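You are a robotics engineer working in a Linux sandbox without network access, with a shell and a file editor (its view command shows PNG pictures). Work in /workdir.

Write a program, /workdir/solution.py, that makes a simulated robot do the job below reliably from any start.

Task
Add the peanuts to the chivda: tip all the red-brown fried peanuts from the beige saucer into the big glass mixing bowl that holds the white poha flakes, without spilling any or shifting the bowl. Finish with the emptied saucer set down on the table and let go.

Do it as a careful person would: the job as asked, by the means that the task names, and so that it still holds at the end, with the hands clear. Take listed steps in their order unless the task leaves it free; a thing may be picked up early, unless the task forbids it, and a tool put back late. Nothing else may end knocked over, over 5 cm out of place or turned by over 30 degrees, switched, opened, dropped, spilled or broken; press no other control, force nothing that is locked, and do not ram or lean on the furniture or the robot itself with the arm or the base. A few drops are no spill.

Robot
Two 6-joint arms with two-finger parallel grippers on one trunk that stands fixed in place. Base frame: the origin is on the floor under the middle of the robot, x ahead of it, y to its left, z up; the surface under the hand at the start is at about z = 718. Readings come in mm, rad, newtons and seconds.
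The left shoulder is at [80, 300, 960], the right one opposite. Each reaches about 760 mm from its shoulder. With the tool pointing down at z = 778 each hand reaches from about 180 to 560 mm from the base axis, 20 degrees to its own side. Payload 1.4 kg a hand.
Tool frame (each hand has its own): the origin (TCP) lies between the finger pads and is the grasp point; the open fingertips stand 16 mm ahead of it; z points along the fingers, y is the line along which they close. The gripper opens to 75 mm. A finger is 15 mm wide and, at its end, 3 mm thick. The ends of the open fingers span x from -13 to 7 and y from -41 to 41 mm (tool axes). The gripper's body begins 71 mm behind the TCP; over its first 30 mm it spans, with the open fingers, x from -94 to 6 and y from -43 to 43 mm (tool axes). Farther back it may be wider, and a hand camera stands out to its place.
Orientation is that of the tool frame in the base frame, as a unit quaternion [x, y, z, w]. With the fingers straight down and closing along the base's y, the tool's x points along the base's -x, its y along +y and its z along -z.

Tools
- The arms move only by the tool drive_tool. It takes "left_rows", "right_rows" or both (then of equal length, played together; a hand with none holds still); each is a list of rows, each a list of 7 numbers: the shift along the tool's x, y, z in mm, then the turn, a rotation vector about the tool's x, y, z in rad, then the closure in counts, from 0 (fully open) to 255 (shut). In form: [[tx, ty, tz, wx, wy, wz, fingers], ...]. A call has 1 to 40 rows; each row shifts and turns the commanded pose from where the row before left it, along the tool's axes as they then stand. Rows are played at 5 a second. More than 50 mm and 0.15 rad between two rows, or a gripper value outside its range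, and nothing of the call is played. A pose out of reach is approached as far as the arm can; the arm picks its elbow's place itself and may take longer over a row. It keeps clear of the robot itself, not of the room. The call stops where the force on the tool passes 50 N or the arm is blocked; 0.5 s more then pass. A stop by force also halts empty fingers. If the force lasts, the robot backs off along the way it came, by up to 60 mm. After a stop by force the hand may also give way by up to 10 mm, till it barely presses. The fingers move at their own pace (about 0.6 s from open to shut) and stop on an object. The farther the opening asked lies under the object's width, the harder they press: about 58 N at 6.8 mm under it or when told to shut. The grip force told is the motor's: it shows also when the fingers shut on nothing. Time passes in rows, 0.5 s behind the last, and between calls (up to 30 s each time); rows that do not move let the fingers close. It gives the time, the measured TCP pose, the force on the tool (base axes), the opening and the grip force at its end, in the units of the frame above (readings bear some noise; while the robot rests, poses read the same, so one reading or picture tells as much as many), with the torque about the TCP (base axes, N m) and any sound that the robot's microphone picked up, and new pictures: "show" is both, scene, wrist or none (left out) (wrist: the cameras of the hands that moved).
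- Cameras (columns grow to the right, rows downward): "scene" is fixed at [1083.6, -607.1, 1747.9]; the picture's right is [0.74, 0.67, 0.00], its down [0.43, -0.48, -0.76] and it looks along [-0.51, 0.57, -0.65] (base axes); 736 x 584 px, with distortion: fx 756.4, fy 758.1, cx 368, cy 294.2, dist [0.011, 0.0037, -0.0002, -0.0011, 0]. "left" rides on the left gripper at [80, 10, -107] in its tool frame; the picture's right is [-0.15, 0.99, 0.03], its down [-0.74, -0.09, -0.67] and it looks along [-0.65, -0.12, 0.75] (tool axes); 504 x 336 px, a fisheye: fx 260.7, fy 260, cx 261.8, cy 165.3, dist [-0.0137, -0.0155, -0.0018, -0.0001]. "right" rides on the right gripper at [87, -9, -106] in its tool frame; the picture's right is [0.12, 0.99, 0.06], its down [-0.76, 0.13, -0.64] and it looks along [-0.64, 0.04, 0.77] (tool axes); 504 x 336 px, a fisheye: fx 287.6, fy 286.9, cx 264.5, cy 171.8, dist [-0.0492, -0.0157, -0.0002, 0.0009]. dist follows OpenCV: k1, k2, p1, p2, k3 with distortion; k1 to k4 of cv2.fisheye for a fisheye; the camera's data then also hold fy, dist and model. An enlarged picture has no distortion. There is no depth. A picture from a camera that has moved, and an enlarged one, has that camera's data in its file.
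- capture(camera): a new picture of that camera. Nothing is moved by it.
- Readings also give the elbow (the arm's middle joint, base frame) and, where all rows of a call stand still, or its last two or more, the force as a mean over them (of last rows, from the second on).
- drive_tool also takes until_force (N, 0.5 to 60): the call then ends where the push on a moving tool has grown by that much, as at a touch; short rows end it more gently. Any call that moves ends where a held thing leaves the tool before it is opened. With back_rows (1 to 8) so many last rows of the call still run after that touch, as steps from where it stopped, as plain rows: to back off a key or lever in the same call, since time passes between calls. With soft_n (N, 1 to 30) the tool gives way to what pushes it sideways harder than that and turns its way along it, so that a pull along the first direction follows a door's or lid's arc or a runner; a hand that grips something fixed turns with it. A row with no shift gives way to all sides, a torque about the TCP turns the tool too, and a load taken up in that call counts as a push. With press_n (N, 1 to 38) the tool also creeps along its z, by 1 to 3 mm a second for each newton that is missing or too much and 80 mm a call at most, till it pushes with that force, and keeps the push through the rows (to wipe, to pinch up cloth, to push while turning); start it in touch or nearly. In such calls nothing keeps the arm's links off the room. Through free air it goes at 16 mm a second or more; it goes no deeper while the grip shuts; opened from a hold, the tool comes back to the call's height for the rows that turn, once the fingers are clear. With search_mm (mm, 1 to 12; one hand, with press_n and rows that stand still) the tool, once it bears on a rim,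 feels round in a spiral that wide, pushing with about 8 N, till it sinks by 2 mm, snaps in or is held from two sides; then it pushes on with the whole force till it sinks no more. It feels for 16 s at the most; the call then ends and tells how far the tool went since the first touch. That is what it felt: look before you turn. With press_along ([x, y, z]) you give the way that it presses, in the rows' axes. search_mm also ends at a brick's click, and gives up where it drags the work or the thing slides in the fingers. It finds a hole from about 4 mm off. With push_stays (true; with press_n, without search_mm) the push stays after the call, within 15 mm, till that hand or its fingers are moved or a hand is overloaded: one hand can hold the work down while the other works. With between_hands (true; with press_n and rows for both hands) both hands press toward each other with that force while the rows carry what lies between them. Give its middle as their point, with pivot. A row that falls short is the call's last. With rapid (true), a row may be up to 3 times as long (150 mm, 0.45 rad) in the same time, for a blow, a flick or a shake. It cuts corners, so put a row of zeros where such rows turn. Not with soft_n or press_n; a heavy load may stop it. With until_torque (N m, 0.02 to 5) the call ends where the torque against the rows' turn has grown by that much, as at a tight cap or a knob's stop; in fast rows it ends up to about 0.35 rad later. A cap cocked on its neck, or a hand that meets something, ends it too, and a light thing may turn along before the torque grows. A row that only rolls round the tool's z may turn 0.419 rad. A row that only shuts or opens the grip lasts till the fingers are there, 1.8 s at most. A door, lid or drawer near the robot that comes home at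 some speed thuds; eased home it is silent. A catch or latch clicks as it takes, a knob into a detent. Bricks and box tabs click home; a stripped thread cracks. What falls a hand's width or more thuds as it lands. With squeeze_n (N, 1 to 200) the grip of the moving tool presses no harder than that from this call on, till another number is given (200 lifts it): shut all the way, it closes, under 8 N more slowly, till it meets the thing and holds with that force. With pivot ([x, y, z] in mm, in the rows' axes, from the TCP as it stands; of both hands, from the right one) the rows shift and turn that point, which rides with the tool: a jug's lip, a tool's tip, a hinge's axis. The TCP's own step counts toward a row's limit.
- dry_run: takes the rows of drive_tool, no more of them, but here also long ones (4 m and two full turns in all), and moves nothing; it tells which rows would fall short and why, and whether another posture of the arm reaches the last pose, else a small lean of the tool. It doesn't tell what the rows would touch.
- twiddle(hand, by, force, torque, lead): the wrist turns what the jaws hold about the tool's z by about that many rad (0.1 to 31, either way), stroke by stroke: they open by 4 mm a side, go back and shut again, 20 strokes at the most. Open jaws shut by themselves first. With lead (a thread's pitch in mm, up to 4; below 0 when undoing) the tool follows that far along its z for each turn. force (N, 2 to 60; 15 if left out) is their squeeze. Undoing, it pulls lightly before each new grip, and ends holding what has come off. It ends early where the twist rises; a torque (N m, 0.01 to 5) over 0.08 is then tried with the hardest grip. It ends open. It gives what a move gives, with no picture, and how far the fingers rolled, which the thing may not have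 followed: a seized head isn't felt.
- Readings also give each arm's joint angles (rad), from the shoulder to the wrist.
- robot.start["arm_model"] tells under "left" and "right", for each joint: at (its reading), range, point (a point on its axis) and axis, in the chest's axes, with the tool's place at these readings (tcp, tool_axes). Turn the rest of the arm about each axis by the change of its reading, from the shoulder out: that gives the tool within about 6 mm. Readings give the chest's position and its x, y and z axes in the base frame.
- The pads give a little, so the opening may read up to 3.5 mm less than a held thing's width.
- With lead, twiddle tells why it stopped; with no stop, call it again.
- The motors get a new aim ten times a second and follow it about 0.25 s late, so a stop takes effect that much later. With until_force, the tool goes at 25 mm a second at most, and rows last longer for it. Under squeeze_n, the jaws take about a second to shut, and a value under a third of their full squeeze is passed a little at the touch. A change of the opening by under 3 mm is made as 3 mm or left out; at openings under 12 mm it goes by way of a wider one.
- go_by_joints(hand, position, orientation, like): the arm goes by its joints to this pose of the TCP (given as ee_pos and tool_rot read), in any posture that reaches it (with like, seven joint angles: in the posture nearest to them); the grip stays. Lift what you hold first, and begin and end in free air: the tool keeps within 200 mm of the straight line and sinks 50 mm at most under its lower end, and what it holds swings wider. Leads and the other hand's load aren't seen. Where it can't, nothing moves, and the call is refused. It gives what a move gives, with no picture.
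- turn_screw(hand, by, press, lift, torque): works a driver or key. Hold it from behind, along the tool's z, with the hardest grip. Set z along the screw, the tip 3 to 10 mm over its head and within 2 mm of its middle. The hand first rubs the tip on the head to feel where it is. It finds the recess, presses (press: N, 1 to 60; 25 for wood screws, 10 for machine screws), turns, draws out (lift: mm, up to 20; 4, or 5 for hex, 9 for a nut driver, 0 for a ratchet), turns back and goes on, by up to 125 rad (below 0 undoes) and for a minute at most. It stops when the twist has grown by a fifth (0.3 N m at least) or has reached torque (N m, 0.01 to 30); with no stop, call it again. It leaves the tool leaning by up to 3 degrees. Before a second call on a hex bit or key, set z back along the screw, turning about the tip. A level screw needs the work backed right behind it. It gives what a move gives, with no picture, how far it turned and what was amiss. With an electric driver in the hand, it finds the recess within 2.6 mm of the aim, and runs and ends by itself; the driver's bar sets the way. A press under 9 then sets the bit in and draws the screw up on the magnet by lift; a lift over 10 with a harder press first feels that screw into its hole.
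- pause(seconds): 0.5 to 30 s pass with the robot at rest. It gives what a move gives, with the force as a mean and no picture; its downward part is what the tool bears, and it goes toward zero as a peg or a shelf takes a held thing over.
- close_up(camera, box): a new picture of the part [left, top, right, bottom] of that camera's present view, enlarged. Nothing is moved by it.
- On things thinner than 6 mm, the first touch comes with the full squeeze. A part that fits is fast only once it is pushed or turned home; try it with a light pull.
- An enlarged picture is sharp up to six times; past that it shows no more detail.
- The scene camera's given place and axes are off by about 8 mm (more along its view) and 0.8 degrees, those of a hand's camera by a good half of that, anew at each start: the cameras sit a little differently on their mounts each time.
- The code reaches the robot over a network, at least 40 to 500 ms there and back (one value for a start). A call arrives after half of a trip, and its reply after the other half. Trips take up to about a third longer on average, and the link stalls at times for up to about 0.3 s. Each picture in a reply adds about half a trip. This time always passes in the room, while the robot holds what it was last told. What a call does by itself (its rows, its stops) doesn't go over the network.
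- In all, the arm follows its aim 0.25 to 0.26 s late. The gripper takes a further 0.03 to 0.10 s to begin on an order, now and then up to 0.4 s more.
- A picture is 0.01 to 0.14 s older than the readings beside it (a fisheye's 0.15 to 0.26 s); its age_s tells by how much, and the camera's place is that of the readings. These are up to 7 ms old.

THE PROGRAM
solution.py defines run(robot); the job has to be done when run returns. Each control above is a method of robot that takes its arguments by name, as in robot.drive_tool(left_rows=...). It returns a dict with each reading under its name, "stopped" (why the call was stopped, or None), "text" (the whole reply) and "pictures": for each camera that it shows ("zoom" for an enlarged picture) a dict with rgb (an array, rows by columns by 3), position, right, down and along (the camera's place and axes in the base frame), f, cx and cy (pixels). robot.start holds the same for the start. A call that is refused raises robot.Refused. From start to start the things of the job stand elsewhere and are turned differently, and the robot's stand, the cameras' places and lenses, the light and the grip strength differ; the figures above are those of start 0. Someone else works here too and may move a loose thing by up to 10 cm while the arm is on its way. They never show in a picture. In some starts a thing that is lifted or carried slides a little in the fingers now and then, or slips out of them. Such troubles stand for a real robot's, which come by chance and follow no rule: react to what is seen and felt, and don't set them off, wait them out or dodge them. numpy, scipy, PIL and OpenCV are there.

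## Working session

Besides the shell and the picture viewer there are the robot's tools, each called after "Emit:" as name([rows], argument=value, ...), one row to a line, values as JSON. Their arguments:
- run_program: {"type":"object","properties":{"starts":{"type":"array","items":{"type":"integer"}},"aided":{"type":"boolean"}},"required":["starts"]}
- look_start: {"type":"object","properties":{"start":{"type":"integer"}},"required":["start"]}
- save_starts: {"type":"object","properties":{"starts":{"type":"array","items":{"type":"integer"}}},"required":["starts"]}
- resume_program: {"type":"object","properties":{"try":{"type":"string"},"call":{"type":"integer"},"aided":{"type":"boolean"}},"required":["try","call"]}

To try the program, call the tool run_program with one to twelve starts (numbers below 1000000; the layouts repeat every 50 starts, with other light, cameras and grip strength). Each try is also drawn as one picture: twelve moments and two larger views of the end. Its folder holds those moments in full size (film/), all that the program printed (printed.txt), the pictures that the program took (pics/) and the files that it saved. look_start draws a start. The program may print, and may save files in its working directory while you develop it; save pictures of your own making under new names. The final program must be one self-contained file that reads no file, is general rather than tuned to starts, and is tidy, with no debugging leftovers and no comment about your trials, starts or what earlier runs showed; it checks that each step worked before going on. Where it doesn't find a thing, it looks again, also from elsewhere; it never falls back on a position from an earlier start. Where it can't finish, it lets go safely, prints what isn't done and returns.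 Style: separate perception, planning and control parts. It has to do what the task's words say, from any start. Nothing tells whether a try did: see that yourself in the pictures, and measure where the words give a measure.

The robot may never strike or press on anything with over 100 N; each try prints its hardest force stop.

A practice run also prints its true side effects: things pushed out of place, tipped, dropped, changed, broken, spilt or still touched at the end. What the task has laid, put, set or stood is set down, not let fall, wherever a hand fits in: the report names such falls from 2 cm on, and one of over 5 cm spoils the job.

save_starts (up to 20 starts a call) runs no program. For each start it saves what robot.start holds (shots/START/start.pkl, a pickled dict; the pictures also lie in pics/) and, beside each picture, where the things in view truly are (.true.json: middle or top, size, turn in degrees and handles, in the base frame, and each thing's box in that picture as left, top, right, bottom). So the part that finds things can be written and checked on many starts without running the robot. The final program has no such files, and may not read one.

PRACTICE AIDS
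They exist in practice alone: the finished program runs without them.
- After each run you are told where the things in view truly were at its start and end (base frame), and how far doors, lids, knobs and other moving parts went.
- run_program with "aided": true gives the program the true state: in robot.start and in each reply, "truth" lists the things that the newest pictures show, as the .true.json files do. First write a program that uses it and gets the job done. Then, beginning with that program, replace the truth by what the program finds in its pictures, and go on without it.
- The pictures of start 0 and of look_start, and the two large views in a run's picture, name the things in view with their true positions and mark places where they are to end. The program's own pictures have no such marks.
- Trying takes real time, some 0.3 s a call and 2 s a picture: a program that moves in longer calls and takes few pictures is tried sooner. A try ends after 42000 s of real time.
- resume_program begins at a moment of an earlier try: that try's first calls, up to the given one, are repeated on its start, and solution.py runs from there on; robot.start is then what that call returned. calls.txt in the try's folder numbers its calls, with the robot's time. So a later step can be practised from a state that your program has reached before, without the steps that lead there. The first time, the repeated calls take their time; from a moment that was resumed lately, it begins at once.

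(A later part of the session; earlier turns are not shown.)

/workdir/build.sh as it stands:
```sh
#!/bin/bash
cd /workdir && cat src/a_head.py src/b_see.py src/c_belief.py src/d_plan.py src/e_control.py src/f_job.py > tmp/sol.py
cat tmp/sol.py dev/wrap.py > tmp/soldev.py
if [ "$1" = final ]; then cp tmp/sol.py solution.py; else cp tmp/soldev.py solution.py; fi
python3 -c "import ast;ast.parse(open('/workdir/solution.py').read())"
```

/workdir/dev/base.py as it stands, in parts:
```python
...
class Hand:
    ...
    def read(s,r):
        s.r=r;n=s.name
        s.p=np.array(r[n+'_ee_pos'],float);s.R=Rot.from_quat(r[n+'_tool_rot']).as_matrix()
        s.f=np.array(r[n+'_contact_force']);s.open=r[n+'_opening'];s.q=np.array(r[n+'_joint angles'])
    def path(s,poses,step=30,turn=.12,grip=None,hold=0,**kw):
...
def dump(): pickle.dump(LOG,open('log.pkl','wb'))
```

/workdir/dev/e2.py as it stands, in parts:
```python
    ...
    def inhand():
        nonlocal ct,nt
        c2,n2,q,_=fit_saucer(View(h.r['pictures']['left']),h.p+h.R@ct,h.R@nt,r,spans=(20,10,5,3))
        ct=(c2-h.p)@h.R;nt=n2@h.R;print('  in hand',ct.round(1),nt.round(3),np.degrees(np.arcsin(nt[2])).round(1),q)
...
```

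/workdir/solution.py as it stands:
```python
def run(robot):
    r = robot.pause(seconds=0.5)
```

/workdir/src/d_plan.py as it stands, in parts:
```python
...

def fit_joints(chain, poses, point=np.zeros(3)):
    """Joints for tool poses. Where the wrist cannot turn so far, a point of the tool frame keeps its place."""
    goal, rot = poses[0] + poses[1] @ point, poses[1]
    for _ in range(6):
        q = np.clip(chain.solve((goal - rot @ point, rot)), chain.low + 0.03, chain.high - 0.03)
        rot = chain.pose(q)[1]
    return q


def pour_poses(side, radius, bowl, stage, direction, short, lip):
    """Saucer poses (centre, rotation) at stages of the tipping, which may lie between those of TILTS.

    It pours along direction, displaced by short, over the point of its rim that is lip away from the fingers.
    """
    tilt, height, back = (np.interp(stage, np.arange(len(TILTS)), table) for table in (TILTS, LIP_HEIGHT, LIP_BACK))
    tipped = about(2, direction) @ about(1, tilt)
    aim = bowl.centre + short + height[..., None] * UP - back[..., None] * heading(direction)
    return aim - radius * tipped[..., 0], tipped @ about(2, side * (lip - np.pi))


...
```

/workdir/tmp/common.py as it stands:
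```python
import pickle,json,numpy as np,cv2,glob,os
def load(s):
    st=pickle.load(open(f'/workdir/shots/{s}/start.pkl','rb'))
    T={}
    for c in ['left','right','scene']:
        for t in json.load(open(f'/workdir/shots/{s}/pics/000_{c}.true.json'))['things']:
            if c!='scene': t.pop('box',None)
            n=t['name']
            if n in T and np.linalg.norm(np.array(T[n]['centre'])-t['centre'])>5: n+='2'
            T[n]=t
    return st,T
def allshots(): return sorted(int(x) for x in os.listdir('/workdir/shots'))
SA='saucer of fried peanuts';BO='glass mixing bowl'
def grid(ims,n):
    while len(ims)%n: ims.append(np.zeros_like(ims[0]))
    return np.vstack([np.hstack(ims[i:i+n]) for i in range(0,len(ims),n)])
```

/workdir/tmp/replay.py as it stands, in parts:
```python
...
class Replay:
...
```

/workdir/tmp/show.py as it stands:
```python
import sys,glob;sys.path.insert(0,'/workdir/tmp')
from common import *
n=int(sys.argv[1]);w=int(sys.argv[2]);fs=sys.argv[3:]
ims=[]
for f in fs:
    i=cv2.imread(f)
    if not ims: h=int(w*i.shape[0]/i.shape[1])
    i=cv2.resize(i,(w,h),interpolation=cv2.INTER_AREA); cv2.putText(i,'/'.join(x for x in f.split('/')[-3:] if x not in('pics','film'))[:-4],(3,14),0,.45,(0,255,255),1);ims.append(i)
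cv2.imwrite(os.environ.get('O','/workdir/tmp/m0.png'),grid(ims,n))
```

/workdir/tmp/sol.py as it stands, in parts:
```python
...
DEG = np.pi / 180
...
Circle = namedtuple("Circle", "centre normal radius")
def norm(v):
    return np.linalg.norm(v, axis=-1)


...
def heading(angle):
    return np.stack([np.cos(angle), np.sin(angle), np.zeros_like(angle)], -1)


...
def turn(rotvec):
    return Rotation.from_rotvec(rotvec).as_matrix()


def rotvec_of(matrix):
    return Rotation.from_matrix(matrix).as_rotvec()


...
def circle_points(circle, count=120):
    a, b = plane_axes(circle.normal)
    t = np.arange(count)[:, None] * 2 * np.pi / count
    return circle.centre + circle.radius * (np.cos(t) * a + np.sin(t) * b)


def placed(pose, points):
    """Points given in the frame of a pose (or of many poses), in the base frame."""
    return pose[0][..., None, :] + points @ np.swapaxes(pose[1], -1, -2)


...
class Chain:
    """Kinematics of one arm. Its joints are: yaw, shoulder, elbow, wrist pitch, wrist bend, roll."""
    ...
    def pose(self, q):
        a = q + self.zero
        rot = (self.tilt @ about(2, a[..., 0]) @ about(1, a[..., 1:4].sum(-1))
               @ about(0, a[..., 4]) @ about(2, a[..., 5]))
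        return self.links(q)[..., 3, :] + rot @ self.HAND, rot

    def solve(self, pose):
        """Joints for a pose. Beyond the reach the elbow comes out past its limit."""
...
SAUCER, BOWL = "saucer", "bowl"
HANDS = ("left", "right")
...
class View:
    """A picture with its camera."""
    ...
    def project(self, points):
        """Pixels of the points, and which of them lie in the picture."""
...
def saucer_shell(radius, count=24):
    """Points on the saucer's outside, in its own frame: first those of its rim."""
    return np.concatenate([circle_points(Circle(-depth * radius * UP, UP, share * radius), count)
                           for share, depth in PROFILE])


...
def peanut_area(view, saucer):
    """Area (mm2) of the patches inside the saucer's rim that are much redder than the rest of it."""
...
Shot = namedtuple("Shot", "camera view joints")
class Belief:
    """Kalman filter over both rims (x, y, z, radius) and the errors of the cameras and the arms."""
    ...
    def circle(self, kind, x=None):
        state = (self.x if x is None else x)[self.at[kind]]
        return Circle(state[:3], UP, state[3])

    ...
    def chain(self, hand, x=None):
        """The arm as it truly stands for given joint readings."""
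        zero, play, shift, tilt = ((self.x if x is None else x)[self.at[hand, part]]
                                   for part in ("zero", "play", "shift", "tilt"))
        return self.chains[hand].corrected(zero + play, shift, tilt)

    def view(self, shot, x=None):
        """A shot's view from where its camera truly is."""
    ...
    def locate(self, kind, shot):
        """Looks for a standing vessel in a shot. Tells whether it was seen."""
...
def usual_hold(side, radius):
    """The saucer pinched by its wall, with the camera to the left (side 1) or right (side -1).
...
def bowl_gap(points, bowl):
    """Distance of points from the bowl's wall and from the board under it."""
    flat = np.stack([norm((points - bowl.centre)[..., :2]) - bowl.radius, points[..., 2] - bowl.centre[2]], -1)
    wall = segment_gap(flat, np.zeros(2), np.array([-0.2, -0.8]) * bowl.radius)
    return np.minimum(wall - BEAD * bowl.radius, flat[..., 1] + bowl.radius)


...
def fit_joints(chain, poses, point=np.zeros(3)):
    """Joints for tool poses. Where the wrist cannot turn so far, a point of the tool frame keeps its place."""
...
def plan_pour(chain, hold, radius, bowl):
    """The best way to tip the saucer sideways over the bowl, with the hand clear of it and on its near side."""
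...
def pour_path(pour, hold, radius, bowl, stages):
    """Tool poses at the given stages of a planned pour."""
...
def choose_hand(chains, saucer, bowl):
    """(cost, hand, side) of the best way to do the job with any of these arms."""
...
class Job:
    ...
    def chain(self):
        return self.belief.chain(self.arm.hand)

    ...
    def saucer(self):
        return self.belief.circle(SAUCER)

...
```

Emit:
resume_program(try="042_start149", call=57)

```text
start 149: the program ran to its end; ended at 98 s after 1 calls; force stops 0; side effects: peanut plate tipped; peanut plate is still touched; picture: runs/045_start149/film.png
truly, at the start (base frame, mm): saucer of fried peanuts middle [420.0, 65.0, 885.0], turned 102.0 degrees; glass mixing bowl middle [804.0, 308.0, 943.0], turned -141.0 degrees; teaspoon middle [703.0, -225.0, 877.0], turned -10.0 degrees
truly, at the end (base frame, mm): saucer of fried peanuts middle [790.0, 295.0, 1073.0], turned -170.0 degrees; glass mixing bowl middle [804.0, 308.0, 943.0], turned -141.0 degrees; round wooden board middle [800.0, 335.0, 884.0], turned -86.0 degrees; openwork place mat middle [823.0, 340.0, 871.0], turned -86.0 degrees; artificial spider plant middle [936.0, 119.0, 973.0], turned -86.0 degrees; flowered plate middle [773.0, 38.0, 883.0], turned -58.0 degrees; artificial fir tree middle [917.0, 516.0, 966.0], turned -86.0 degrees; artificial parsley plant middle [1011.0, 202.0, 954.0], turned -86.0 degrees; mosaic lantern middle [1030.0, 323.0, 980.0], turned -86.0 degrees; artificial boxwood plant middle [1012.0, 455.0, 953.0], turned -86.0 degrees; saucer of chana dal middle [697.0, 655.0, 882.0], turned -108.0 degrees; teaspoon middle [703.0, -225.0, 877.0], turned -10.0 degrees
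```

View /workdir/runs/042_start149/film.png

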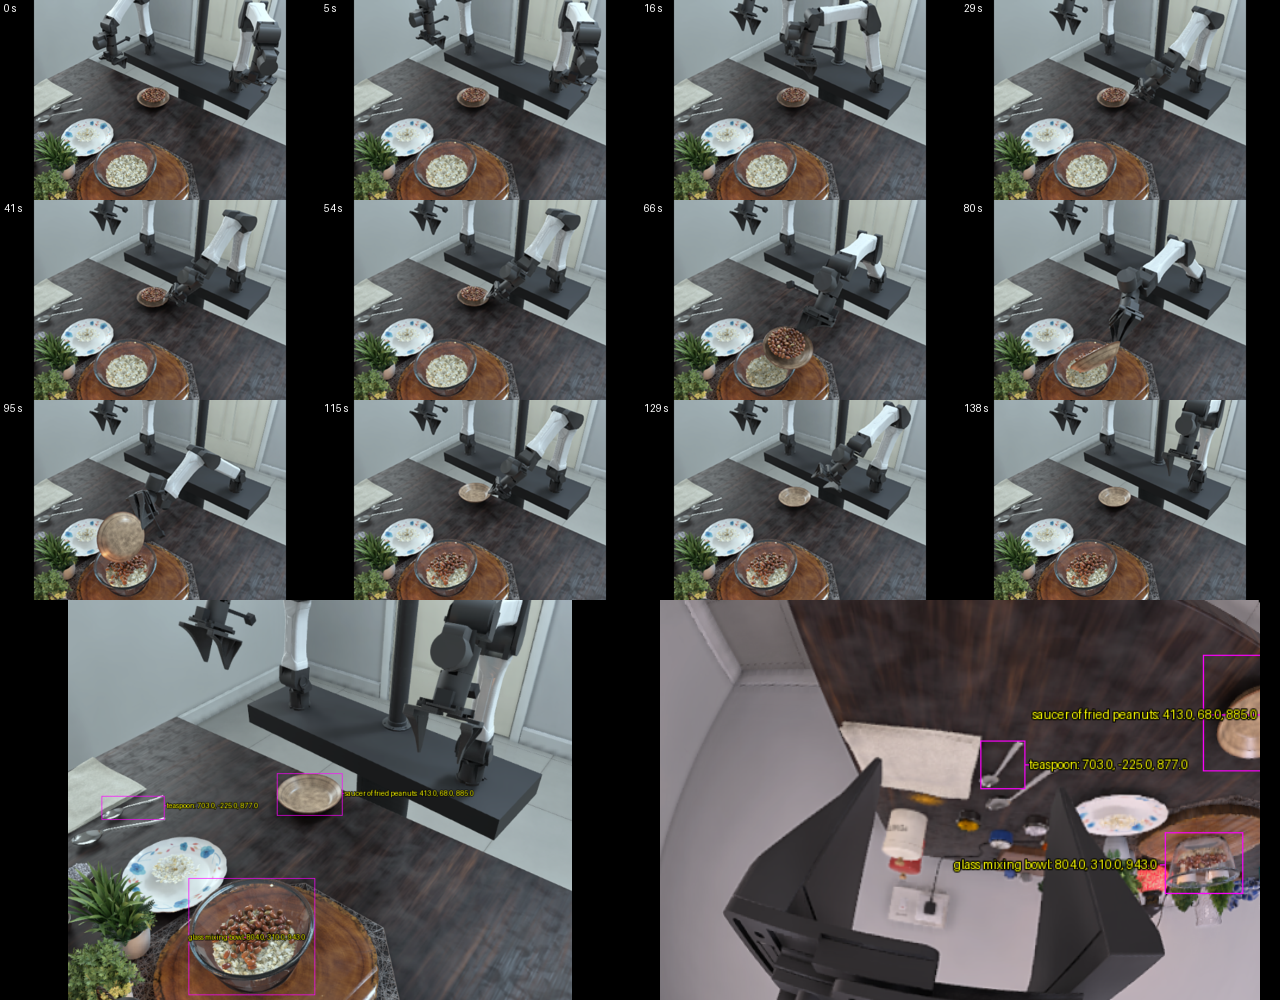

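Emit:
resume_program(try="042_start149", call=58)

```text
start 149: the program ran to its end; ended at 107 s after 1 calls; force stops 0; side effects: peanut plate is still touched; picture: runs/046_start149/film.png
truly, at the start (base frame, mm): saucer of fried peanuts middle [420.0, 65.0, 885.0], turned 102.0 degrees; glass mixing bowl middle [804.0, 308.0, 943.0], turned -141.0 degrees; teaspoon middle [703.0, -225.0, 877.0], turned -10.0 degrees
truly, at the end (base frame, mm): saucer of fried peanuts middle [749.0, 356.0, 1040.0], turned 165.0 degrees; glass mixing bowl middle [804.0, 310.0, 943.0], turned -139.0 degrees; round wooden board middle [800.0, 335.0, 884.0], turned -86.0 degrees; openwork place mat middle [823.0, 340.0, 871.0], turned -86.0 degrees; artificial fir tree middle [917.0, 516.0, 966.0], turned -86.0 degrees; artificial spider plant middle [936.0, 119.0, 973.0], turned -86.0 degrees; flowered plate middle [773.0, 38.0, 883.0], turned -58.0 degrees; mosaic lantern middle [1030.0, 323.0, 980.0], turned -86.0 degrees; artificial parsley plant middle [1011.0, 202.0, 954.0], turned -86.0 degrees; saucer of chana dal middle [697.0, 655.0, 882.0], turned -108.0 degrees; artificial boxwood plant middle [1012.0, 455.0, 953.0], turned -86.0 degrees; teaspoon middle [703.0, -225.0, 877.0], turned -10.0 degrees
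```

```bash
cd /workdir && grep -v "sees" runs/043_start149/printed.txt | cut -c1-230 | sed -n '/line_up/,/let_go/p'
```

```text
[ 40  61.9] == line_up left -1 zero [-0.7  0.5 -0.8  0.5 -0.8 -4. ] cam [-9.  -5.3  3.9] F [-0.1 -0.6 -1.6  0.7  0.6  0.7]
[ 41  67.3] move l err [-2.5  0.6  4.6] dq [ 0.1 -0.9  0.7 -0.1 -0.1  0.3] q [  8.  43.  41.  50.  -1. -86.] W 2.37 f [-7.4, -0.9, -3.8] op 4.2
[ 42  67.3] hold bite [0.1 0.2] cx -4.1 rot [ 2.9 -1.6  1.4] op 4.2 tilt 4.3 true 1 err [10. -1. -3.] lip [ 52. -77.  68.] gap 37 hand 66
[ 43  70.1] move l err [-1.  -0.1 -0.2] dq [ 0.1 -0.3  0.5 -0.   0.2  0.1] q [  6.  50.  31.  50. -14. -76.] W 2.39 f [1.6, 0.7, -1.6] op 3.9
[ 44  70.1] hold bite [-8.  0.] cx -3.5 rot [ 2.5  0.5 -0.5] op 3.9 tilt 17.0 true 16 err [14.3 -2.1 -5.8] lip [ 12. -47.  41.] gap 22 hand 55
[ 45  73.5] move l err [ 0.2 -0.5  0.5] dq [-0.   0.4 -1.   0.8  0.2  0.1] q [  4.  51.  37.  31. -23. -54.] W 2.62 f [-0.1, 0.2, -1.2] op 3.9
[ 46  73.5] hold bite [-2.1  0.8] cx -3.4 rot [ 1.1  1.  -1. ] op 3.9 tilt 38.9 true 39 err [ 8.2 -2.9 -3.9] lip [ -4. -20.  26.] gap 30 hand 48
[ 47  75.3] move l err [ 0.7 -1.1  6.1] dq [-0.   0.1 -1.2  0.6  0.2 -0.1] q [  4.  51.  38.  27. -23. -54.] W 2.69 f [2.8, 0.7, -1.0] op 4.2
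[ 48  75.3] hold bite [-0.1  1.4] cx -3.1 rot [ 0.4  0.5 -0.5] op 4.2 tilt 40.5 true 40 err [ 4.8  0.2 -2.7] lip [ -4. -14.  28.] gap 35 hand 49
[ 49  80.0] move l err [-0.3 -1.5  1. ] dq [-0.1 -0.1 -0.1  0.3  0.1 -0.5] q [  2.  52.  41.  14. -24. -30.] W 2.73 f [-9.0, 0.4, -4.5] op 4.2
[ 50  80.0] hold bite [0.3 1.3] cx -3.9 rot [ 0.6  1.  -0.9] op 4.2 tilt 58.9 true 59 err [ 5.3 -3.4 -3.8] lip [-15.   0.  14.] gap 38 hand 44
[ 51  84.3] move l err [ 1.3 -0.7 -5.1] dq [-0.1  0.4  0.4 -0.7 -0.2 -0.2] q [  1.  50.  48.   3. -22. -10.] W 2.62 f [9.1, 0.9, -0.4] op 3.9
[ 52  84.3] hold bite [-4.9  2. ] cx -3.5 rot [ 1.7  1.  -1. ] op 3.9 tilt 74.8 true 75 err [ 9.8 -4.8 -1. ] lip [-18.  -0.  -1.] gap 34 hand 54
[ 53  88.2] move l err [1.4 1.3 0.7] dq [ 0.1  0.3 -0.6  0.1  0.  -0.4] q [ -3.  45.  59. -10. -28.   8.] W 2.62 f [8.6, 0.1, -0.7] op 4.2
[ 54  88.2] hold bite [-4.9  2. ] cx -3.5 rot [ 1.7  1.  -1. ] op 4.2 tilt 89.8 true 90 err [10.2 -4.7 -1. ] lip [-15.  -4.   4.] gap 38 hand 67
[ 55  91.9] move l err [-0.1  0.8  4. ] dq [ 0.1 -0.1  0.  -1.  -0.1  0.1] q [ -7.  44.  71. -34. -32.  25.] W 2.35 f [3.1, 0.1, -0.7] op 3.9
[ 56  91.9] hold bite [-4.4  1.7] cx -3.7 rot [ 2.3  1.6 -1.5] op 3.9 tilt 104.5 true 106 err [ 8.9 -6.1 -2.2] lip [-11.  -4.  11.] gap 45 hand 62
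[ 57  95.8] move l err [-2.6  0.9 10.8] dq [ 0.  -1.1  0.2 -0.  -0.   0. ] q [-10.  47.  78. -58. -32.  44.] W 2.24 f [-0.2, 0.1, 0.3] op 3.9
[ 59  97.9] hold bite [-4.4  1.7] cx -3.7 rot [ 2.3  1.6 -1.5] op 3.9 tilt 120.2 true 121 err [ 8.4 -7.1 -2. ] lip [-11.  -7.  22.] gap 50 hand 50
[ 59  97.9] == put_back left -1 zero [-0.3  0.4 -1.   0.7 -0.5 -3.7] cam [-9.1 -5.3  3.9] F [-0.6  3.5  2.6 -0.3 -0.6  2.6]
[ 59  97.9] == level left -1 zero [-0.3  0.4 -1.   0.7 -0.5 -3.7] cam [-9.1 -5.3  3.9] F [-0.6  3.5  2.6 -0.3 -0.6  2.6]
[ 60 104.8] move l err [0.4 0.6 1.1] dq [ 0.1 -0.1  0.  -0.3  0.2  0.4] q [  8.  47.  35.  54.  -2. -86.] W 2.19 f [10.9, 1.2, 3.1] op 3.9
[ 61 104.8] hold bite [-8.3  1.1] cx -4.1 rot [ 1.9  0.8 -0.8] op 3.9 tilt 1.1 true 1 err [11.8  1.9 -9.9] lip [ 19. -47.  66.] gap 34 hand 69
[ 62 110.3] move l err [ 0.  -0.6 -0.9] dq [-0.2  0.1  0.  -0.1 -0.2  0.1] q [ -8.   9. 121.  23.  36. -35.] W 2.33 f [0.1, 0.1, 0.2] op 3.9
[ 63 110.3] hold bite [-5.2  1.1] cx -4.0 rot [ 2.   1.3 -1.3] op 3.9 tilt 0.5 true 1 err [  5.3 -10.5  -6.7] 
[ 64 112.8] move l err [-0.8 -0.4  0.9] dq [-0.1  0.1 -0.5  0.9  0.1  0.3] q [ -8.  11. 123.  18.  36. -35.] W 2.33 f [0.1, 0.5, 0.5] op 3.9
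[ 65 115.6] move l err [-1.  -0.8  0.3] dq [ 0.1  0.   0.2 -0.2  0.5 -0.4] q [ -8.  11. 124.  17.  36. -36.] W 2.33 f [-0.8, -0.1, 3.3] op 3.9
[ 65 115.6] == let_go left -1 zero [-0.3  0.4 -1.   0.7 -0.5 -3.7] cam [-9.1 -5.3  3.9] F [-0.2  3.8  2.7  2.  -0.8  1. ]
```

```bash
cd /workdir && ls runs/042_start149 runs/046_start149; cat tmp/replay.py; cat tmp/fake.py | head -70; ls tmp/*.py | tr '\n' ' '
```

```text
runs/042_start149:
calls.txt
film
film.png
pics
printed.txt
solution.py

runs/046_start149:
calls.txt
film
film.png
printed.txt
solution.py
"""replay.py RUN [calls...]: feeds the logged replies to the present program; draws overlays for the given capture calls"""
import sys;sys.path.insert(0,'/workdir/tmp')
from common import *
def load_log(run):
    L=pickle.load(open(f'/workdir/runs/{run}/log.pkl','rb'))
    fs={c:sorted(glob.glob(f'/workdir/runs/{run}/pics/*_{c}.png')) for c in ('left','right','scene','zoom')}
    for i,(n,kw,r) in enumerate(L):
        for c,p in r['pictures'].items():
            p['rgb']=cv2.imread(fs[c].pop(0))[...,::-1]
    return L
class End(BaseException): pass
class Replay:
    replay=True
    class Refused(Exception): pass
    def __init__(s,run): s.L=load_log(run);s.start=s.L[0][2];s.i=0
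    def nxt(s,name,kw):
        if s.i+1>=len(s.L): raise End
        if name=='drive_tool':
            rows=[v for k,v in kw.items() if k.endswith('_rows')][0]
            if len(rows)==40 and any(rows[-1][:6]): return [e for e in s.L[:s.i+1] if 't' in e[2]][-1][2]
            while True:
                s.i+=1
                if s.L[s.i][0]!=name: print('DIVERGED',s.i,name);raise End
                rows=[v for k,v in s.L[s.i][1].items() if k.endswith('_rows')][0]
                if s.L[s.i][2]['stopped'] or not(len(rows)==40 and any(rows[-1][:6])): return s.L[s.i][2]
        s.i+=1
        if s.L[s.i][0]!=name or kw.get('camera')!=s.L[s.i][1].get('camera'): print('DIVERGED',s.i,name);raise End
        return s.L[s.i][2]
    def __getattr__(s,name): return lambda **kw: s.nxt(name,kw)
def draw(view,circles,label,Z=2):
    im=np.ascontiguousarray(view.rgb[...,::-1]).clip(0,255).astype(np.uint8)
    im=cv2.resize(im,None,fx=Z,fy=Z,interpolation=cv2.INTER_CUBIC)
    cs,_=cv2.findContours(cv2.resize(view.hidden,None,fx=Z,fy=Z,interpolation=0),cv2.RETR_LIST,cv2.CHAIN_APPROX_SIMPLE);cv2.drawContours(im,cs,-1,(255,100,0),1)
    for c,col in zip(circles,[(0,255,0),(0,255,255),(255,0,255)]):
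        for p in view.project(circle_points(c,60))[0]: cv2.circle(im,tuple(((p+.5)*Z-.5).round().astype(int).tolist()),2,col,-1)
    cv2.putText(im,label,(5,25),0,.8,(0,255,255),2);return im
from sol import circle_points
if __name__=='__main__':
    import soldev as S
    R=Replay(sys.argv[1]);want=[int(a) for a in sys.argv[2:]];ims={}
    os_,oh=S.Job.sees,S.Job.check_hold
    def show(j,shot,kind):
        if R.i in want:
            cs=[j.belief.circle(kind)]+([S.Circle(j.held[0],j.held[1][:,2],j.saucer.radius)] if j.hold else [])
            ims[R.i]=cv2.resize(draw(j.belief.view(shot),cs,f'{R.i}'),(756,504),interpolation=cv2.INTER_AREA)
    def sees(j,kind,shot):
        r=os_(j,kind,shot);show(j,shot,kind);return r
    def ch(j,*a):
        r=oh(j,*a);show(j,r,S.BOWL);return r
    S.Job.sees,S.Job.check_hold=sees,ch
    try: S.run(R)
    except End: pass
    if ims: cv2.imwrite('/workdir/tmp/m0.png',grid(list(ims.values()),2))
# dry test without the simulator: perfect arm, perception stubbed after the first scene picture
import sys;sys.path.insert(0,'/workdir/tmp')
from common import *
import sol
from sol import *
class Fake:
    class Refused(Exception): pass
    def __init__(s,n):
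        s.start,_=load(n);s.ch={h:Chain(h,s.start) for h in HANDS};s.r=dict(s.start);s.t=0
        s.pose={h:s.ch[h].pose(s.ch[h].joints(s.start[h+'_joint angles'])) for h in HANDS};s.r['stopped']=None;s.trace=[]
    def drive_tool(s,**kw):
        for h in HANDS:
            for row in kw.get(h+'_rows',[]):
                assert norm(np.array(row[:3]))<=50 and norm(np.array(row[3:6]))<=.15 and 0<=row[6]<=255
                p,R=s.pose[h];s.pose[h]=(p+R@row[:3],R@turn(row[3:6]));s.t+=.2
                q=s.ch[h].solve(s.pose[h]);o=-s.ch[h].outward;s.trace.append((h,q))
                a=q*[o,1,1,1,o,o]+[0,0,0,0,np.pi/2,0]
                s.r[h+'_joint angles']=np.insert(a,2,0);s.r[h+'_opening']=max(75*(1-row[6]/255),4.5)
        s.t+=.7
        return s.r
    def pause(s,seconds): return s.r
    def capture(s,camera): return s.start
ol=Belief.locate
Belief.locate=lambda s,k,shot: True if k in s.known else ol(s,k,shot)
sol.trace_held=lambda *a:a[2]
sol.peanut_area=lambda *a:0
if __name__=='__main__':
  for n in sys.argv[1:]:
    f=Fake(int(n));run(f);print(n,'time',round(f.t))
tmp/a1.py tmp/a2.py tmp/a3.py tmp/a4.py tmp/a5.py tmp/a6.py tmp/b1.py tmp/b2.py tmp/b3.py tmp/common.py tmp/f0.py tmp/f1.py tmp/f2.py tmp/fake.py tmp/g1.py tmp/g2.py tmp/g3.py tmp/h0.py tmp/h1.py tmp/h2.py tmp/h3.py tmp/h4.py tmp/l1.py tmp/mkre.py tmp/mont.py tmp/p1.py tmp/replay.py tmp/show.py tmp/sm.py tmp/sol.py tmp/soldev.py tmp/sub.py 
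```

```bash
cd /workdir && export OMP_NUM_THREADS=1 && cat tmp/common.py | head -30; nproc; cat > tmp/k1.py <<'E'
# how well fit_joints keeps the lip's place along pour paths, with perturbed holds
import sys;sys.path.insert(0,'/workdir/tmp')
from common import *
from sol import *
from multiprocessing import Pool
def scene(n):
    st,_=load(n);ch={h:Chain(h,st) for h in HANDS};b=Belief(ch);sh=Shot('scene',View(st['pictures']['scene']),None)
    T={t['name']:t for t in json.load(open(glob.glob(f'/workdir/shots/{n}/pics/*scene.true.json')[0]))} if 0 else None
    ok=[b.locate(k,sh) for k in (BOWL,SAUCER)]
    return ch,b.circle(SAUCER),b.circle(BOWL),all(ok)
def one(n):
    ch,sa,bo,ok=scene(n)
    if not ok: return f'{n} unseen'
    cost,hand,side=choose_hand(ch,sa,bo);c=ch[hand];h0=usual_hold(side,sa.radius);plan=plan_pour(c,h0,sa.radius,bo)
    rg=np.random.default_rng(n);out=[]
    for i in range(12):
        h=h0._replace(centre=h0.centre+rg.normal(size=3)*[3,1,5],rot=turn(rg.normal(size=3)*1.5*DEG)@h0.rot);b2=bo._replace(centre=bo.centre+rg.normal(size=3)*[4,4,3])
        P=pour_path(plan,h,sa.radius,b2,np.linspace(12,0,25));lip=h.centre+h.rot@heading(side*(np.pi-plan.lips[0]))*sa.radius
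        q=fit_joints(c,P,lip);p,R=c.pose(q);miss=norm(p+R@lip-P[0]-P[1]@lip);ang=norm(rotvec_of(R@np.swapaxes(P[1],1,2)))/DEG
        gap=bowl_gap(placed((p+R@h.centre,R@h.rot),saucer_shell(sa.radius)),b2).min()
        out.append([miss.max(),ang.max(),-gap,abs(np.diff(q,axis=0)).max()/DEG])
    return f'{n} {hand} {side} cost {cost:.0f} d {norm((bo.centre-c.base)[:2]):.0f} miss/ang/-gap/step {np.max(out,0).round()}'
if __name__=='__main__':
    for r in Pool(8).map(one,range(50)): print(r)
E
python3 tmp/k1.py | paste - -
```

```text
import pickle,json,numpy as np,cv2,glob,os
def load(s):
    st=pickle.load(open(f'/workdir/shots/{s}/start.pkl','rb'))
    T={}
    for c in ['left','right','scene']:
        for t in json.load(open(f'/workdir/shots/{s}/pics/000_{c}.true.json'))['things']:
            if c!='scene': t.pop('box',None)
            n=t['name']
            if n in T and np.linalg.norm(np.array(T[n]['centre'])-t['centre'])>5: n+='2'
            T[n]=t
    return st,T
def allshots(): return sorted(int(x) for x in os.listdir('/workdir/shots'))
SA='saucer of fried peanuts';BO='glass mixing bowl'
def grid(ims,n):
    while len(ims)%n: ims.append(np.zeros_like(ims[0]))
    return np.vstack([np.hstack(ims[i:i+n]) for i in range(0,len(ims),n)])
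1
0 left -1 cost 1 d 625 miss/ang/-gap/step [  0.   0. -30.  13.]	1 left -1 cost 1 d 650 miss/ang/-gap/step [ 0. 37. -2. 96.]
2 left -1 cost 1 d 706 miss/ang/-gap/step [  0.   0. -31.  13.]	3 left -1 cost 1 d 703 miss/ang/-gap/step [  0.   0. -30.  13.]
4 left -1 cost 1 d 699 miss/ang/-gap/step [314.  21. -16.  59.]	5 left -1 cost 1 d 677 miss/ang/-gap/step [  0.   0. -30.  12.]
6 left -1 cost 7 d 748 miss/ang/-gap/step [702.  96. 473. 120.]	7 right 1 cost 1 d 737 miss/ang/-gap/step [  0.   0. -31.  10.]
8 left -1 cost 1 d 712 miss/ang/-gap/step [270.  12. -24.  43.]	9 left -1 cost 1 d 728 miss/ang/-gap/step [  0.   0. -31.  10.]
10 left -1 cost 13 d 766 miss/ang/-gap/step [702. 105. 458. 111.]	11 left -1 cost 4 d 745 miss/ang/-gap/step [484.  65. 320.  81.]
12 left -1 cost 1 d 688 miss/ang/-gap/step [  0.   0. -31.  13.]	13 left -1 cost 1 d 641 miss/ang/-gap/step [  0.   0. -31.  13.]
14 left -1 cost 1 d 698 miss/ang/-gap/step [  0.   0. -32.  14.]	15 left -1 cost 1 d 671 miss/ang/-gap/step [  0.   0. -31.  13.]
16 left -1 cost 1 d 624 miss/ang/-gap/step [  0.   0. -31.  13.]	17 left -1 cost 3 d 734 miss/ang/-gap/step [539.  82. 343. 101.]
18 left -1 cost 1 d 709 miss/ang/-gap/step [  0.   0. -33.  10.]	19 left -1 cost 1 d 691 miss/ang/-gap/step [  0.   0. -31.  13.]
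20 left -1 cost 1 d 683 miss/ang/-gap/step [ 0. 29. -8. 75.]	21 left -1 cost 1 d 693 miss/ang/-gap/step [  0.   0. -30.  13.]
22 left -1 cost 1 d 656 miss/ang/-gap/step [  0.   0. -31.  13.]	23 left -1 cost 1 d 676 miss/ang/-gap/step [ 0. 34. -0. 88.]
24 left 1 cost 1 d 675 miss/ang/-gap/step [  0.  20. -17.  64.]	25 right 1 cost 1 d 728 miss/ang/-gap/step [572.  53. 172. 102.]
26 left 1 cost 1 d 716 miss/ang/-gap/step [  0.   0. -32.  13.]	27 left -1 cost 9 d 774 miss/ang/-gap/step [682.  98. 445. 112.]
28 left -1 cost 10 d 756 miss/ang/-gap/step [712.  90. 495.  92.]	29 left -1 cost 2 d 749 miss/ang/-gap/step [610.  87. 355.  93.]
30 left -1 cost 1 d 638 miss/ang/-gap/step [  0.   0. -31.  13.]	31 left -1 cost 1 d 662 miss/ang/-gap/step [  0.   0. -30.  13.]
32 right 1 cost 7 d 755 miss/ang/-gap/step [682.  89. 467. 107.]	33 left 1 cost 4 d 741 miss/ang/-gap/step [34. 24. -4. 72.]
34 right -1 cost 1 d 690 miss/ang/-gap/step [623.  82. 431.  58.]	35 left -1 cost 1 d 720 miss/ang/-gap/step [576.  27. -13. 101.]
36 left 1 cost 7 d 768 miss/ang/-gap/step [689. 103. 447. 114.]	37 left -1 cost 1 d 682 miss/ang/-gap/step [  0.   0. -31.  13.]
38 left 1 cost 1 d 696 miss/ang/-gap/step [609.  76. 372.  70.]	39 left -1 cost 1 d 724 miss/ang/-gap/step [  0.   0. -31.  11.]
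40 left -1 cost 1 d 631 miss/ang/-gap/step [  0.   0. -31.  13.]	41 left 1 cost 1 d 650 miss/ang/-gap/step [  0.   0. -30.  13.]
42 left -1 cost 2 d 727 miss/ang/-gap/step [482.  64. 311. 118.]	43 left -1 cost 1 d 697 miss/ang/-gap/step [  0.   0. -31.  13.]
44 left -1 cost 1 d 661 miss/ang/-gap/step [  0.   0. -32.  13.]	45 left 1 cost 7 d 759 miss/ang/-gap/step [698. 100. 454. 111.]
46 left -1 cost 1 d 622 miss/ang/-gap/step [  0.   0. -31.  13.]	47 left -1 cost 1 d 717 miss/ang/-gap/step [  0.   0. -32.  10.]
48 left -1 cost 1 d 679 miss/ang/-gap/step [ 0. 32. -4. 84.]	49 left -1 cost 6 d 740 miss/ang/-gap/step [718.  90. 512. 120.]
```

```bash
cd /workdir && export OMP_NUM_THREADS=1 && python3 - <<'E'
import re
s=open('src/d_plan.py').read()
a=s.index('def fit_joints');b=s.index('def pour_poses')
s=s[:a]+'''def fit_joints(chain, poses, point=np.zeros(3)):
    """Joints for tool poses. Where these lie past a joint's limit, a point of the tool frame keeps its place best."""
    def errors(q, position, rot):
        reached, turned = chain.pose(q)
        return np.r_[reached - position + (turned - rot) @ point, 80 * rotvec_of(turned @ rot.T)]

    bounds = chain.low + 0.03, chain.high - 0.03
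    exact = chain.solve(poses)
    q = np.clip(exact, *bounds)
    for i in np.ndindex(q.shape[:-1]):
        if np.any(q[i] != exact[i]):
            q[i] = least_squares(errors, q[i], bounds=bounds, args=(poses[0][i], poses[1][i]), ftol=1e-4).x
    return q


'''+s[b:]
open('src/d_plan.py','w').write(s)
E
./build.sh; sed -i 's/for r in Pool(8).map(one,range(50))/for r in map(one,range(50))/' tmp/k1.py; time python3 tmp/k1.py | sed 's/miss.ang.-gap.step//' | paste - - -
```

```text
0 left -1 cost 1 d 625  [  0.   0. -30.  13.]	1 left -1 cost 1 d 650  [  0.   1. -32.  14.]	2 left -1 cost 1 d 706  [  0.   0. -31.  13.]
3 left -1 cost 1 d 703  [  0.   0. -30.  13.]	4 left -1 cost 1 d 699  [  0.   1. -32.  16.]	5 left -1 cost 1 d 677  [  0.   0. -30.  12.]
6 left -1 cost 7 d 748  [  0.   1. -29.  11.]	7 right 1 cost 1 d 737  [  0.   0. -31.  10.]	8 left -1 cost 1 d 712  [  0.   0. -30.  14.]
9 left -1 cost 1 d 728  [  0.   0. -31.  10.]	10 left -1 cost 13 d 766  [  0.   1. -25.   9.]	11 left -1 cost 4 d 745  [  0.   1. -31.  10.]
12 left -1 cost 1 d 688  [  0.   0. -31.  13.]	13 left -1 cost 1 d 641  [  0.   0. -31.  13.]	14 left -1 cost 1 d 698  [  0.   0. -32.  14.]
15 left -1 cost 1 d 671  [  0.   0. -31.  13.]	16 left -1 cost 1 d 624  [  0.   0. -31.  13.]	17 left -1 cost 3 d 734  [  1.   2. -31.   9.]
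18 left -1 cost 1 d 709  [  0.   0. -33.  10.]	19 left -1 cost 1 d 691  [  0.   0. -31.  13.]	20 left -1 cost 1 d 683  [  0.   0. -31.  13.]
21 left -1 cost 1 d 693  [  0.   0. -30.  13.]	22 left -1 cost 1 d 656  [  0.   0. -31.  13.]	23 left -1 cost 1 d 676  [  0.   1. -32.  15.]
24 left 1 cost 1 d 675  [  0.   0. -32.  13.]	25 right 1 cost 1 d 728  [  1.   2. -30.  14.]	26 left 1 cost 1 d 716  [  0.   0. -32.  13.]
27 left -1 cost 9 d 774  [  0.   1. -27.   9.]	28 left -1 cost 10 d 756  [  1.   2. -25.  10.]	29 left -1 cost 2 d 749  [  1.   2. -29.  11.]
30 left -1 cost 1 d 638  [  0.   0. -31.  13.]	31 left -1 cost 1 d 662  [  0.   0. -30.  13.]	32 right 1 cost 7 d 755  [  1.   2. -27.   9.]
33 left 1 cost 4 d 741  [  0.   0. -31.   9.]	34 right -1 cost 1 d 690  [  0.   1. -31.  13.]	35 left -1 cost 1 d 720  [  1.   2. -29.  15.]
36 left 1 cost 7 d 768  [  1.   2. -28.   9.]	37 left -1 cost 1 d 682  [  0.   0. -31.  13.]	38 left 1 cost 1 d 696  [  0.   1. -32.  13.]
39 left -1 cost 1 d 724  [  0.   0. -31.  11.]	40 left -1 cost 1 d 631  [  0.   0. -31.  13.]	41 left 1 cost 1 d 650  [  0.   0. -30.  13.]
42 left -1 cost 2 d 727  [  0.   1. -32.   9.]	43 left -1 cost 1 d 697  [  0.   0. -31.  13.]	44 left -1 cost 1 d 661  [  0.   0. -32.  13.]
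45 left 1 cost 7 d 759  [  0.   0. -29.  12.]	46 left -1 cost 1 d 622  [  0.   0. -31.  13.]	47 left -1 cost 1 d 717  [  0.   0. -32.  10.]
48 left -1 cost 1 d 679  [  0.   0. -31.  14.]	49 left -1 cost 6 d 740  [  1.   2. -28.   9.]	
real	1m12.993s
user	1m9.963s
sys	0m3.478s
```

```bash
cd /workdir && export OMP_NUM_THREADS=1 && cat > tmp/k2.py <<'E'
# replays runs with their own program and keeps the in-hand shots
import sys,importlib.util,io,contextlib;sys.path.insert(0,'/workdir/tmp')
from replay import *
out=[]
for d in sorted(sum([glob.glob(f'/workdir/runs/{a}*') for a in sys.argv[1:]],[])):
    run=os.path.basename(d);sp=importlib.util.spec_from_file_location('S',d+'/solution.py');S=importlib.util.module_from_spec(sp);sp.loader.exec_module(S)
    R=Replay(run);oh=S.Job.check_hold
    def ch(j,*a):
        r=oh(j,*a)
        if j.emptied and j.tipping:
            v=j.belief.view(r);out.append((run,R.i,j.tipping.stage,dict(v.__dict__),j.held,j.saucer.radius))
        return r
    S.Job.check_hold=ch
    with contextlib.redirect_stdout(io.StringIO()):
        try: S.run(R)
        except End: pass
    print(run,R.i,len(R.L),len(out),flush=True)
pickle.dump(out,open('/workdir/tmp/inhand.pkl','wb'))
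E
time python3 tmp/k2.py 035_start23 034_start15 039 041 043 044 | tail -3
```

```text
044_start2 73 74 52
044_start20 62 63 54
044_start23 118 119 56
real	2m50.510s
user	2m46.640s
sys	0m3.106s
```

```bash
cd /workdir && export OMP_NUM_THREADS=1 && cat > tmp/k3.py <<'E'
import sys;sys.path.insert(0,'/workdir/tmp')
from common import *
from sol import *
D=pickle.load(open('/workdir/tmp/inhand.pkl','rb'));ims=[]
for run,i,stage,d,(c,R),r in D:
    v=View.__new__(View);v.__dict__.update(d);C=Circle(c,R[:,2],r)
    a=[peanut_area(v,C._replace(radius=r*k)) for k in (1,.9)]
    print(run,i,stage,np.round(a),end='; ')
    if stage==0:
        im=np.ascontiguousarray(v.rgb[...,::-1]).clip(0,255).astype(np.uint8)
        for p in v.project(circle_points(C._replace(radius=.9*r),40))[0]: cv2.circle(im,tuple(p.round().astype(int).tolist()),0,(0,255,0),-1)
        m=v.project(c)[0];im=cv2.getRectSubPix(im,(170,230),(float(m[0]),float(m[1])+20));cv2.putText(im,f'{run[:3]}_{run[9:]} {a[0]:.0f}',(3,14),0,.5,(0,255,255),1);ims.append(im)
cv2.imwrite('/workdir/tmp/m0.png',grid(ims,10))
E
python3 tmp/k3.py
```

```text
034_start15 78 12 [26.  9.]; 034_start15 81 0 [0. 0.]; 034_start15 137 12 [0. 0.]; 034_start15 140 0 [0. 0.]; 035_start23 46 12 [0. 0.]; 035_start23 49 0 [40. 40.]; 035_start23 103 12 [0. 0.]; 035_start23 106 0 [0. 0.]; 039_start0 62 12 [0. 0.]; 039_start0 65 0 [0. 0.]; 039_start13 61 12 [0. 0.]; 039_start13 64 0 [0. 0.]; 039_start15 72 12 [0. 0.]; 039_start15 75 0 [0. 0.]; 039_start18 78 12 [0. 0.]; 039_start18 81 0 [0. 0.]; 039_start2 76 12 [148.  92.]; 039_start2 79 0 [0. 0.]; 039_start23 64 12 [0. 0.]; 039_start23 67 0 [0. 0.]; 041_start0 40 12 [0. 0.]; 041_start0 42 0 [0. 0.]; 041_start13 58 12 [0. 0.]; 041_start13 60 0 [0. 0.]; 041_start18 102 12 [239.  70.]; 041_start18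 104 0 [328. 208.]; 041_start18 157 12 [0. 0.]; 041_start18 159 0 [0. 0.]; 041_start2 93 12 [0. 0.]; 041_start2 95 0 [0. 0.]; 041_start20 50 12 [0. 0.]; 041_start20 52 0 [0. 0.]; 041_start26 54 12 [0. 0.]; 041_start26 56 0 [0. 0.]; 043_start101 107 12 [0. 0.]; 043_start101 109 0 [0. 0.]; 043_start133 54 12 [0. 0.]; 043_start133 56 0 [0. 0.]; 043_start149 59 12 [0. 0.]; 043_start149 61 0 [0. 0.]; 044_start0 72 12 [0. 0.]; 044_start0 74 0 [0. 0.]; 044_start101 186 12 [0. 0.]; 044_start101 188 0 [0. 0.]; 044_start13 59 12 [0. 0.]; 044_start13 61 0 [0. 0.]; 044_start15 48 12 [0. 0.]; 044_start15 50 0 [0. 0.]; 044_start18 52 12 [0. 0.]; 044_start18 54 0 [0. 0.]; 044_start2 59 12 [0. 0.]; 044_start2 61 0 [0. 0.]; 044_start20 49 12 [0. 0.]; 044_start20 51 0 [0. 0.]; 044_start23 105 12 [0. 0.]; 044_start23 107 0 [0. 0.]; 
```

View /workdir/tmp/m0.png

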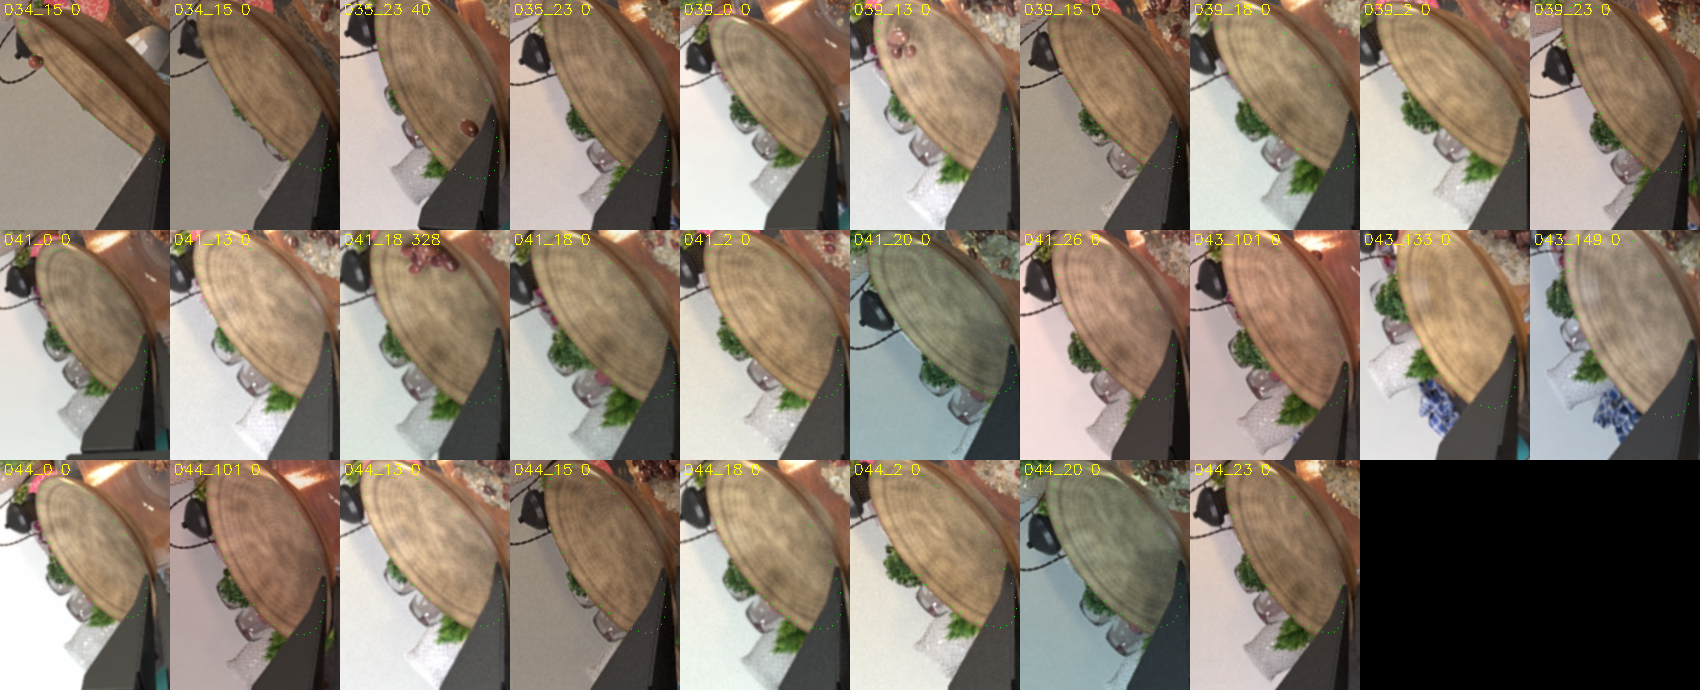

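```bash
cd /workdir && export OMP_NUM_THREADS=1 && python3 tmp/show.py 4 420 $(ls runs/039_start13/pics/*_left.png | tail -8) $(ls runs/042_start133/pics/*_left.png | sed -n 20,27p)
```

```text
(no output)
```

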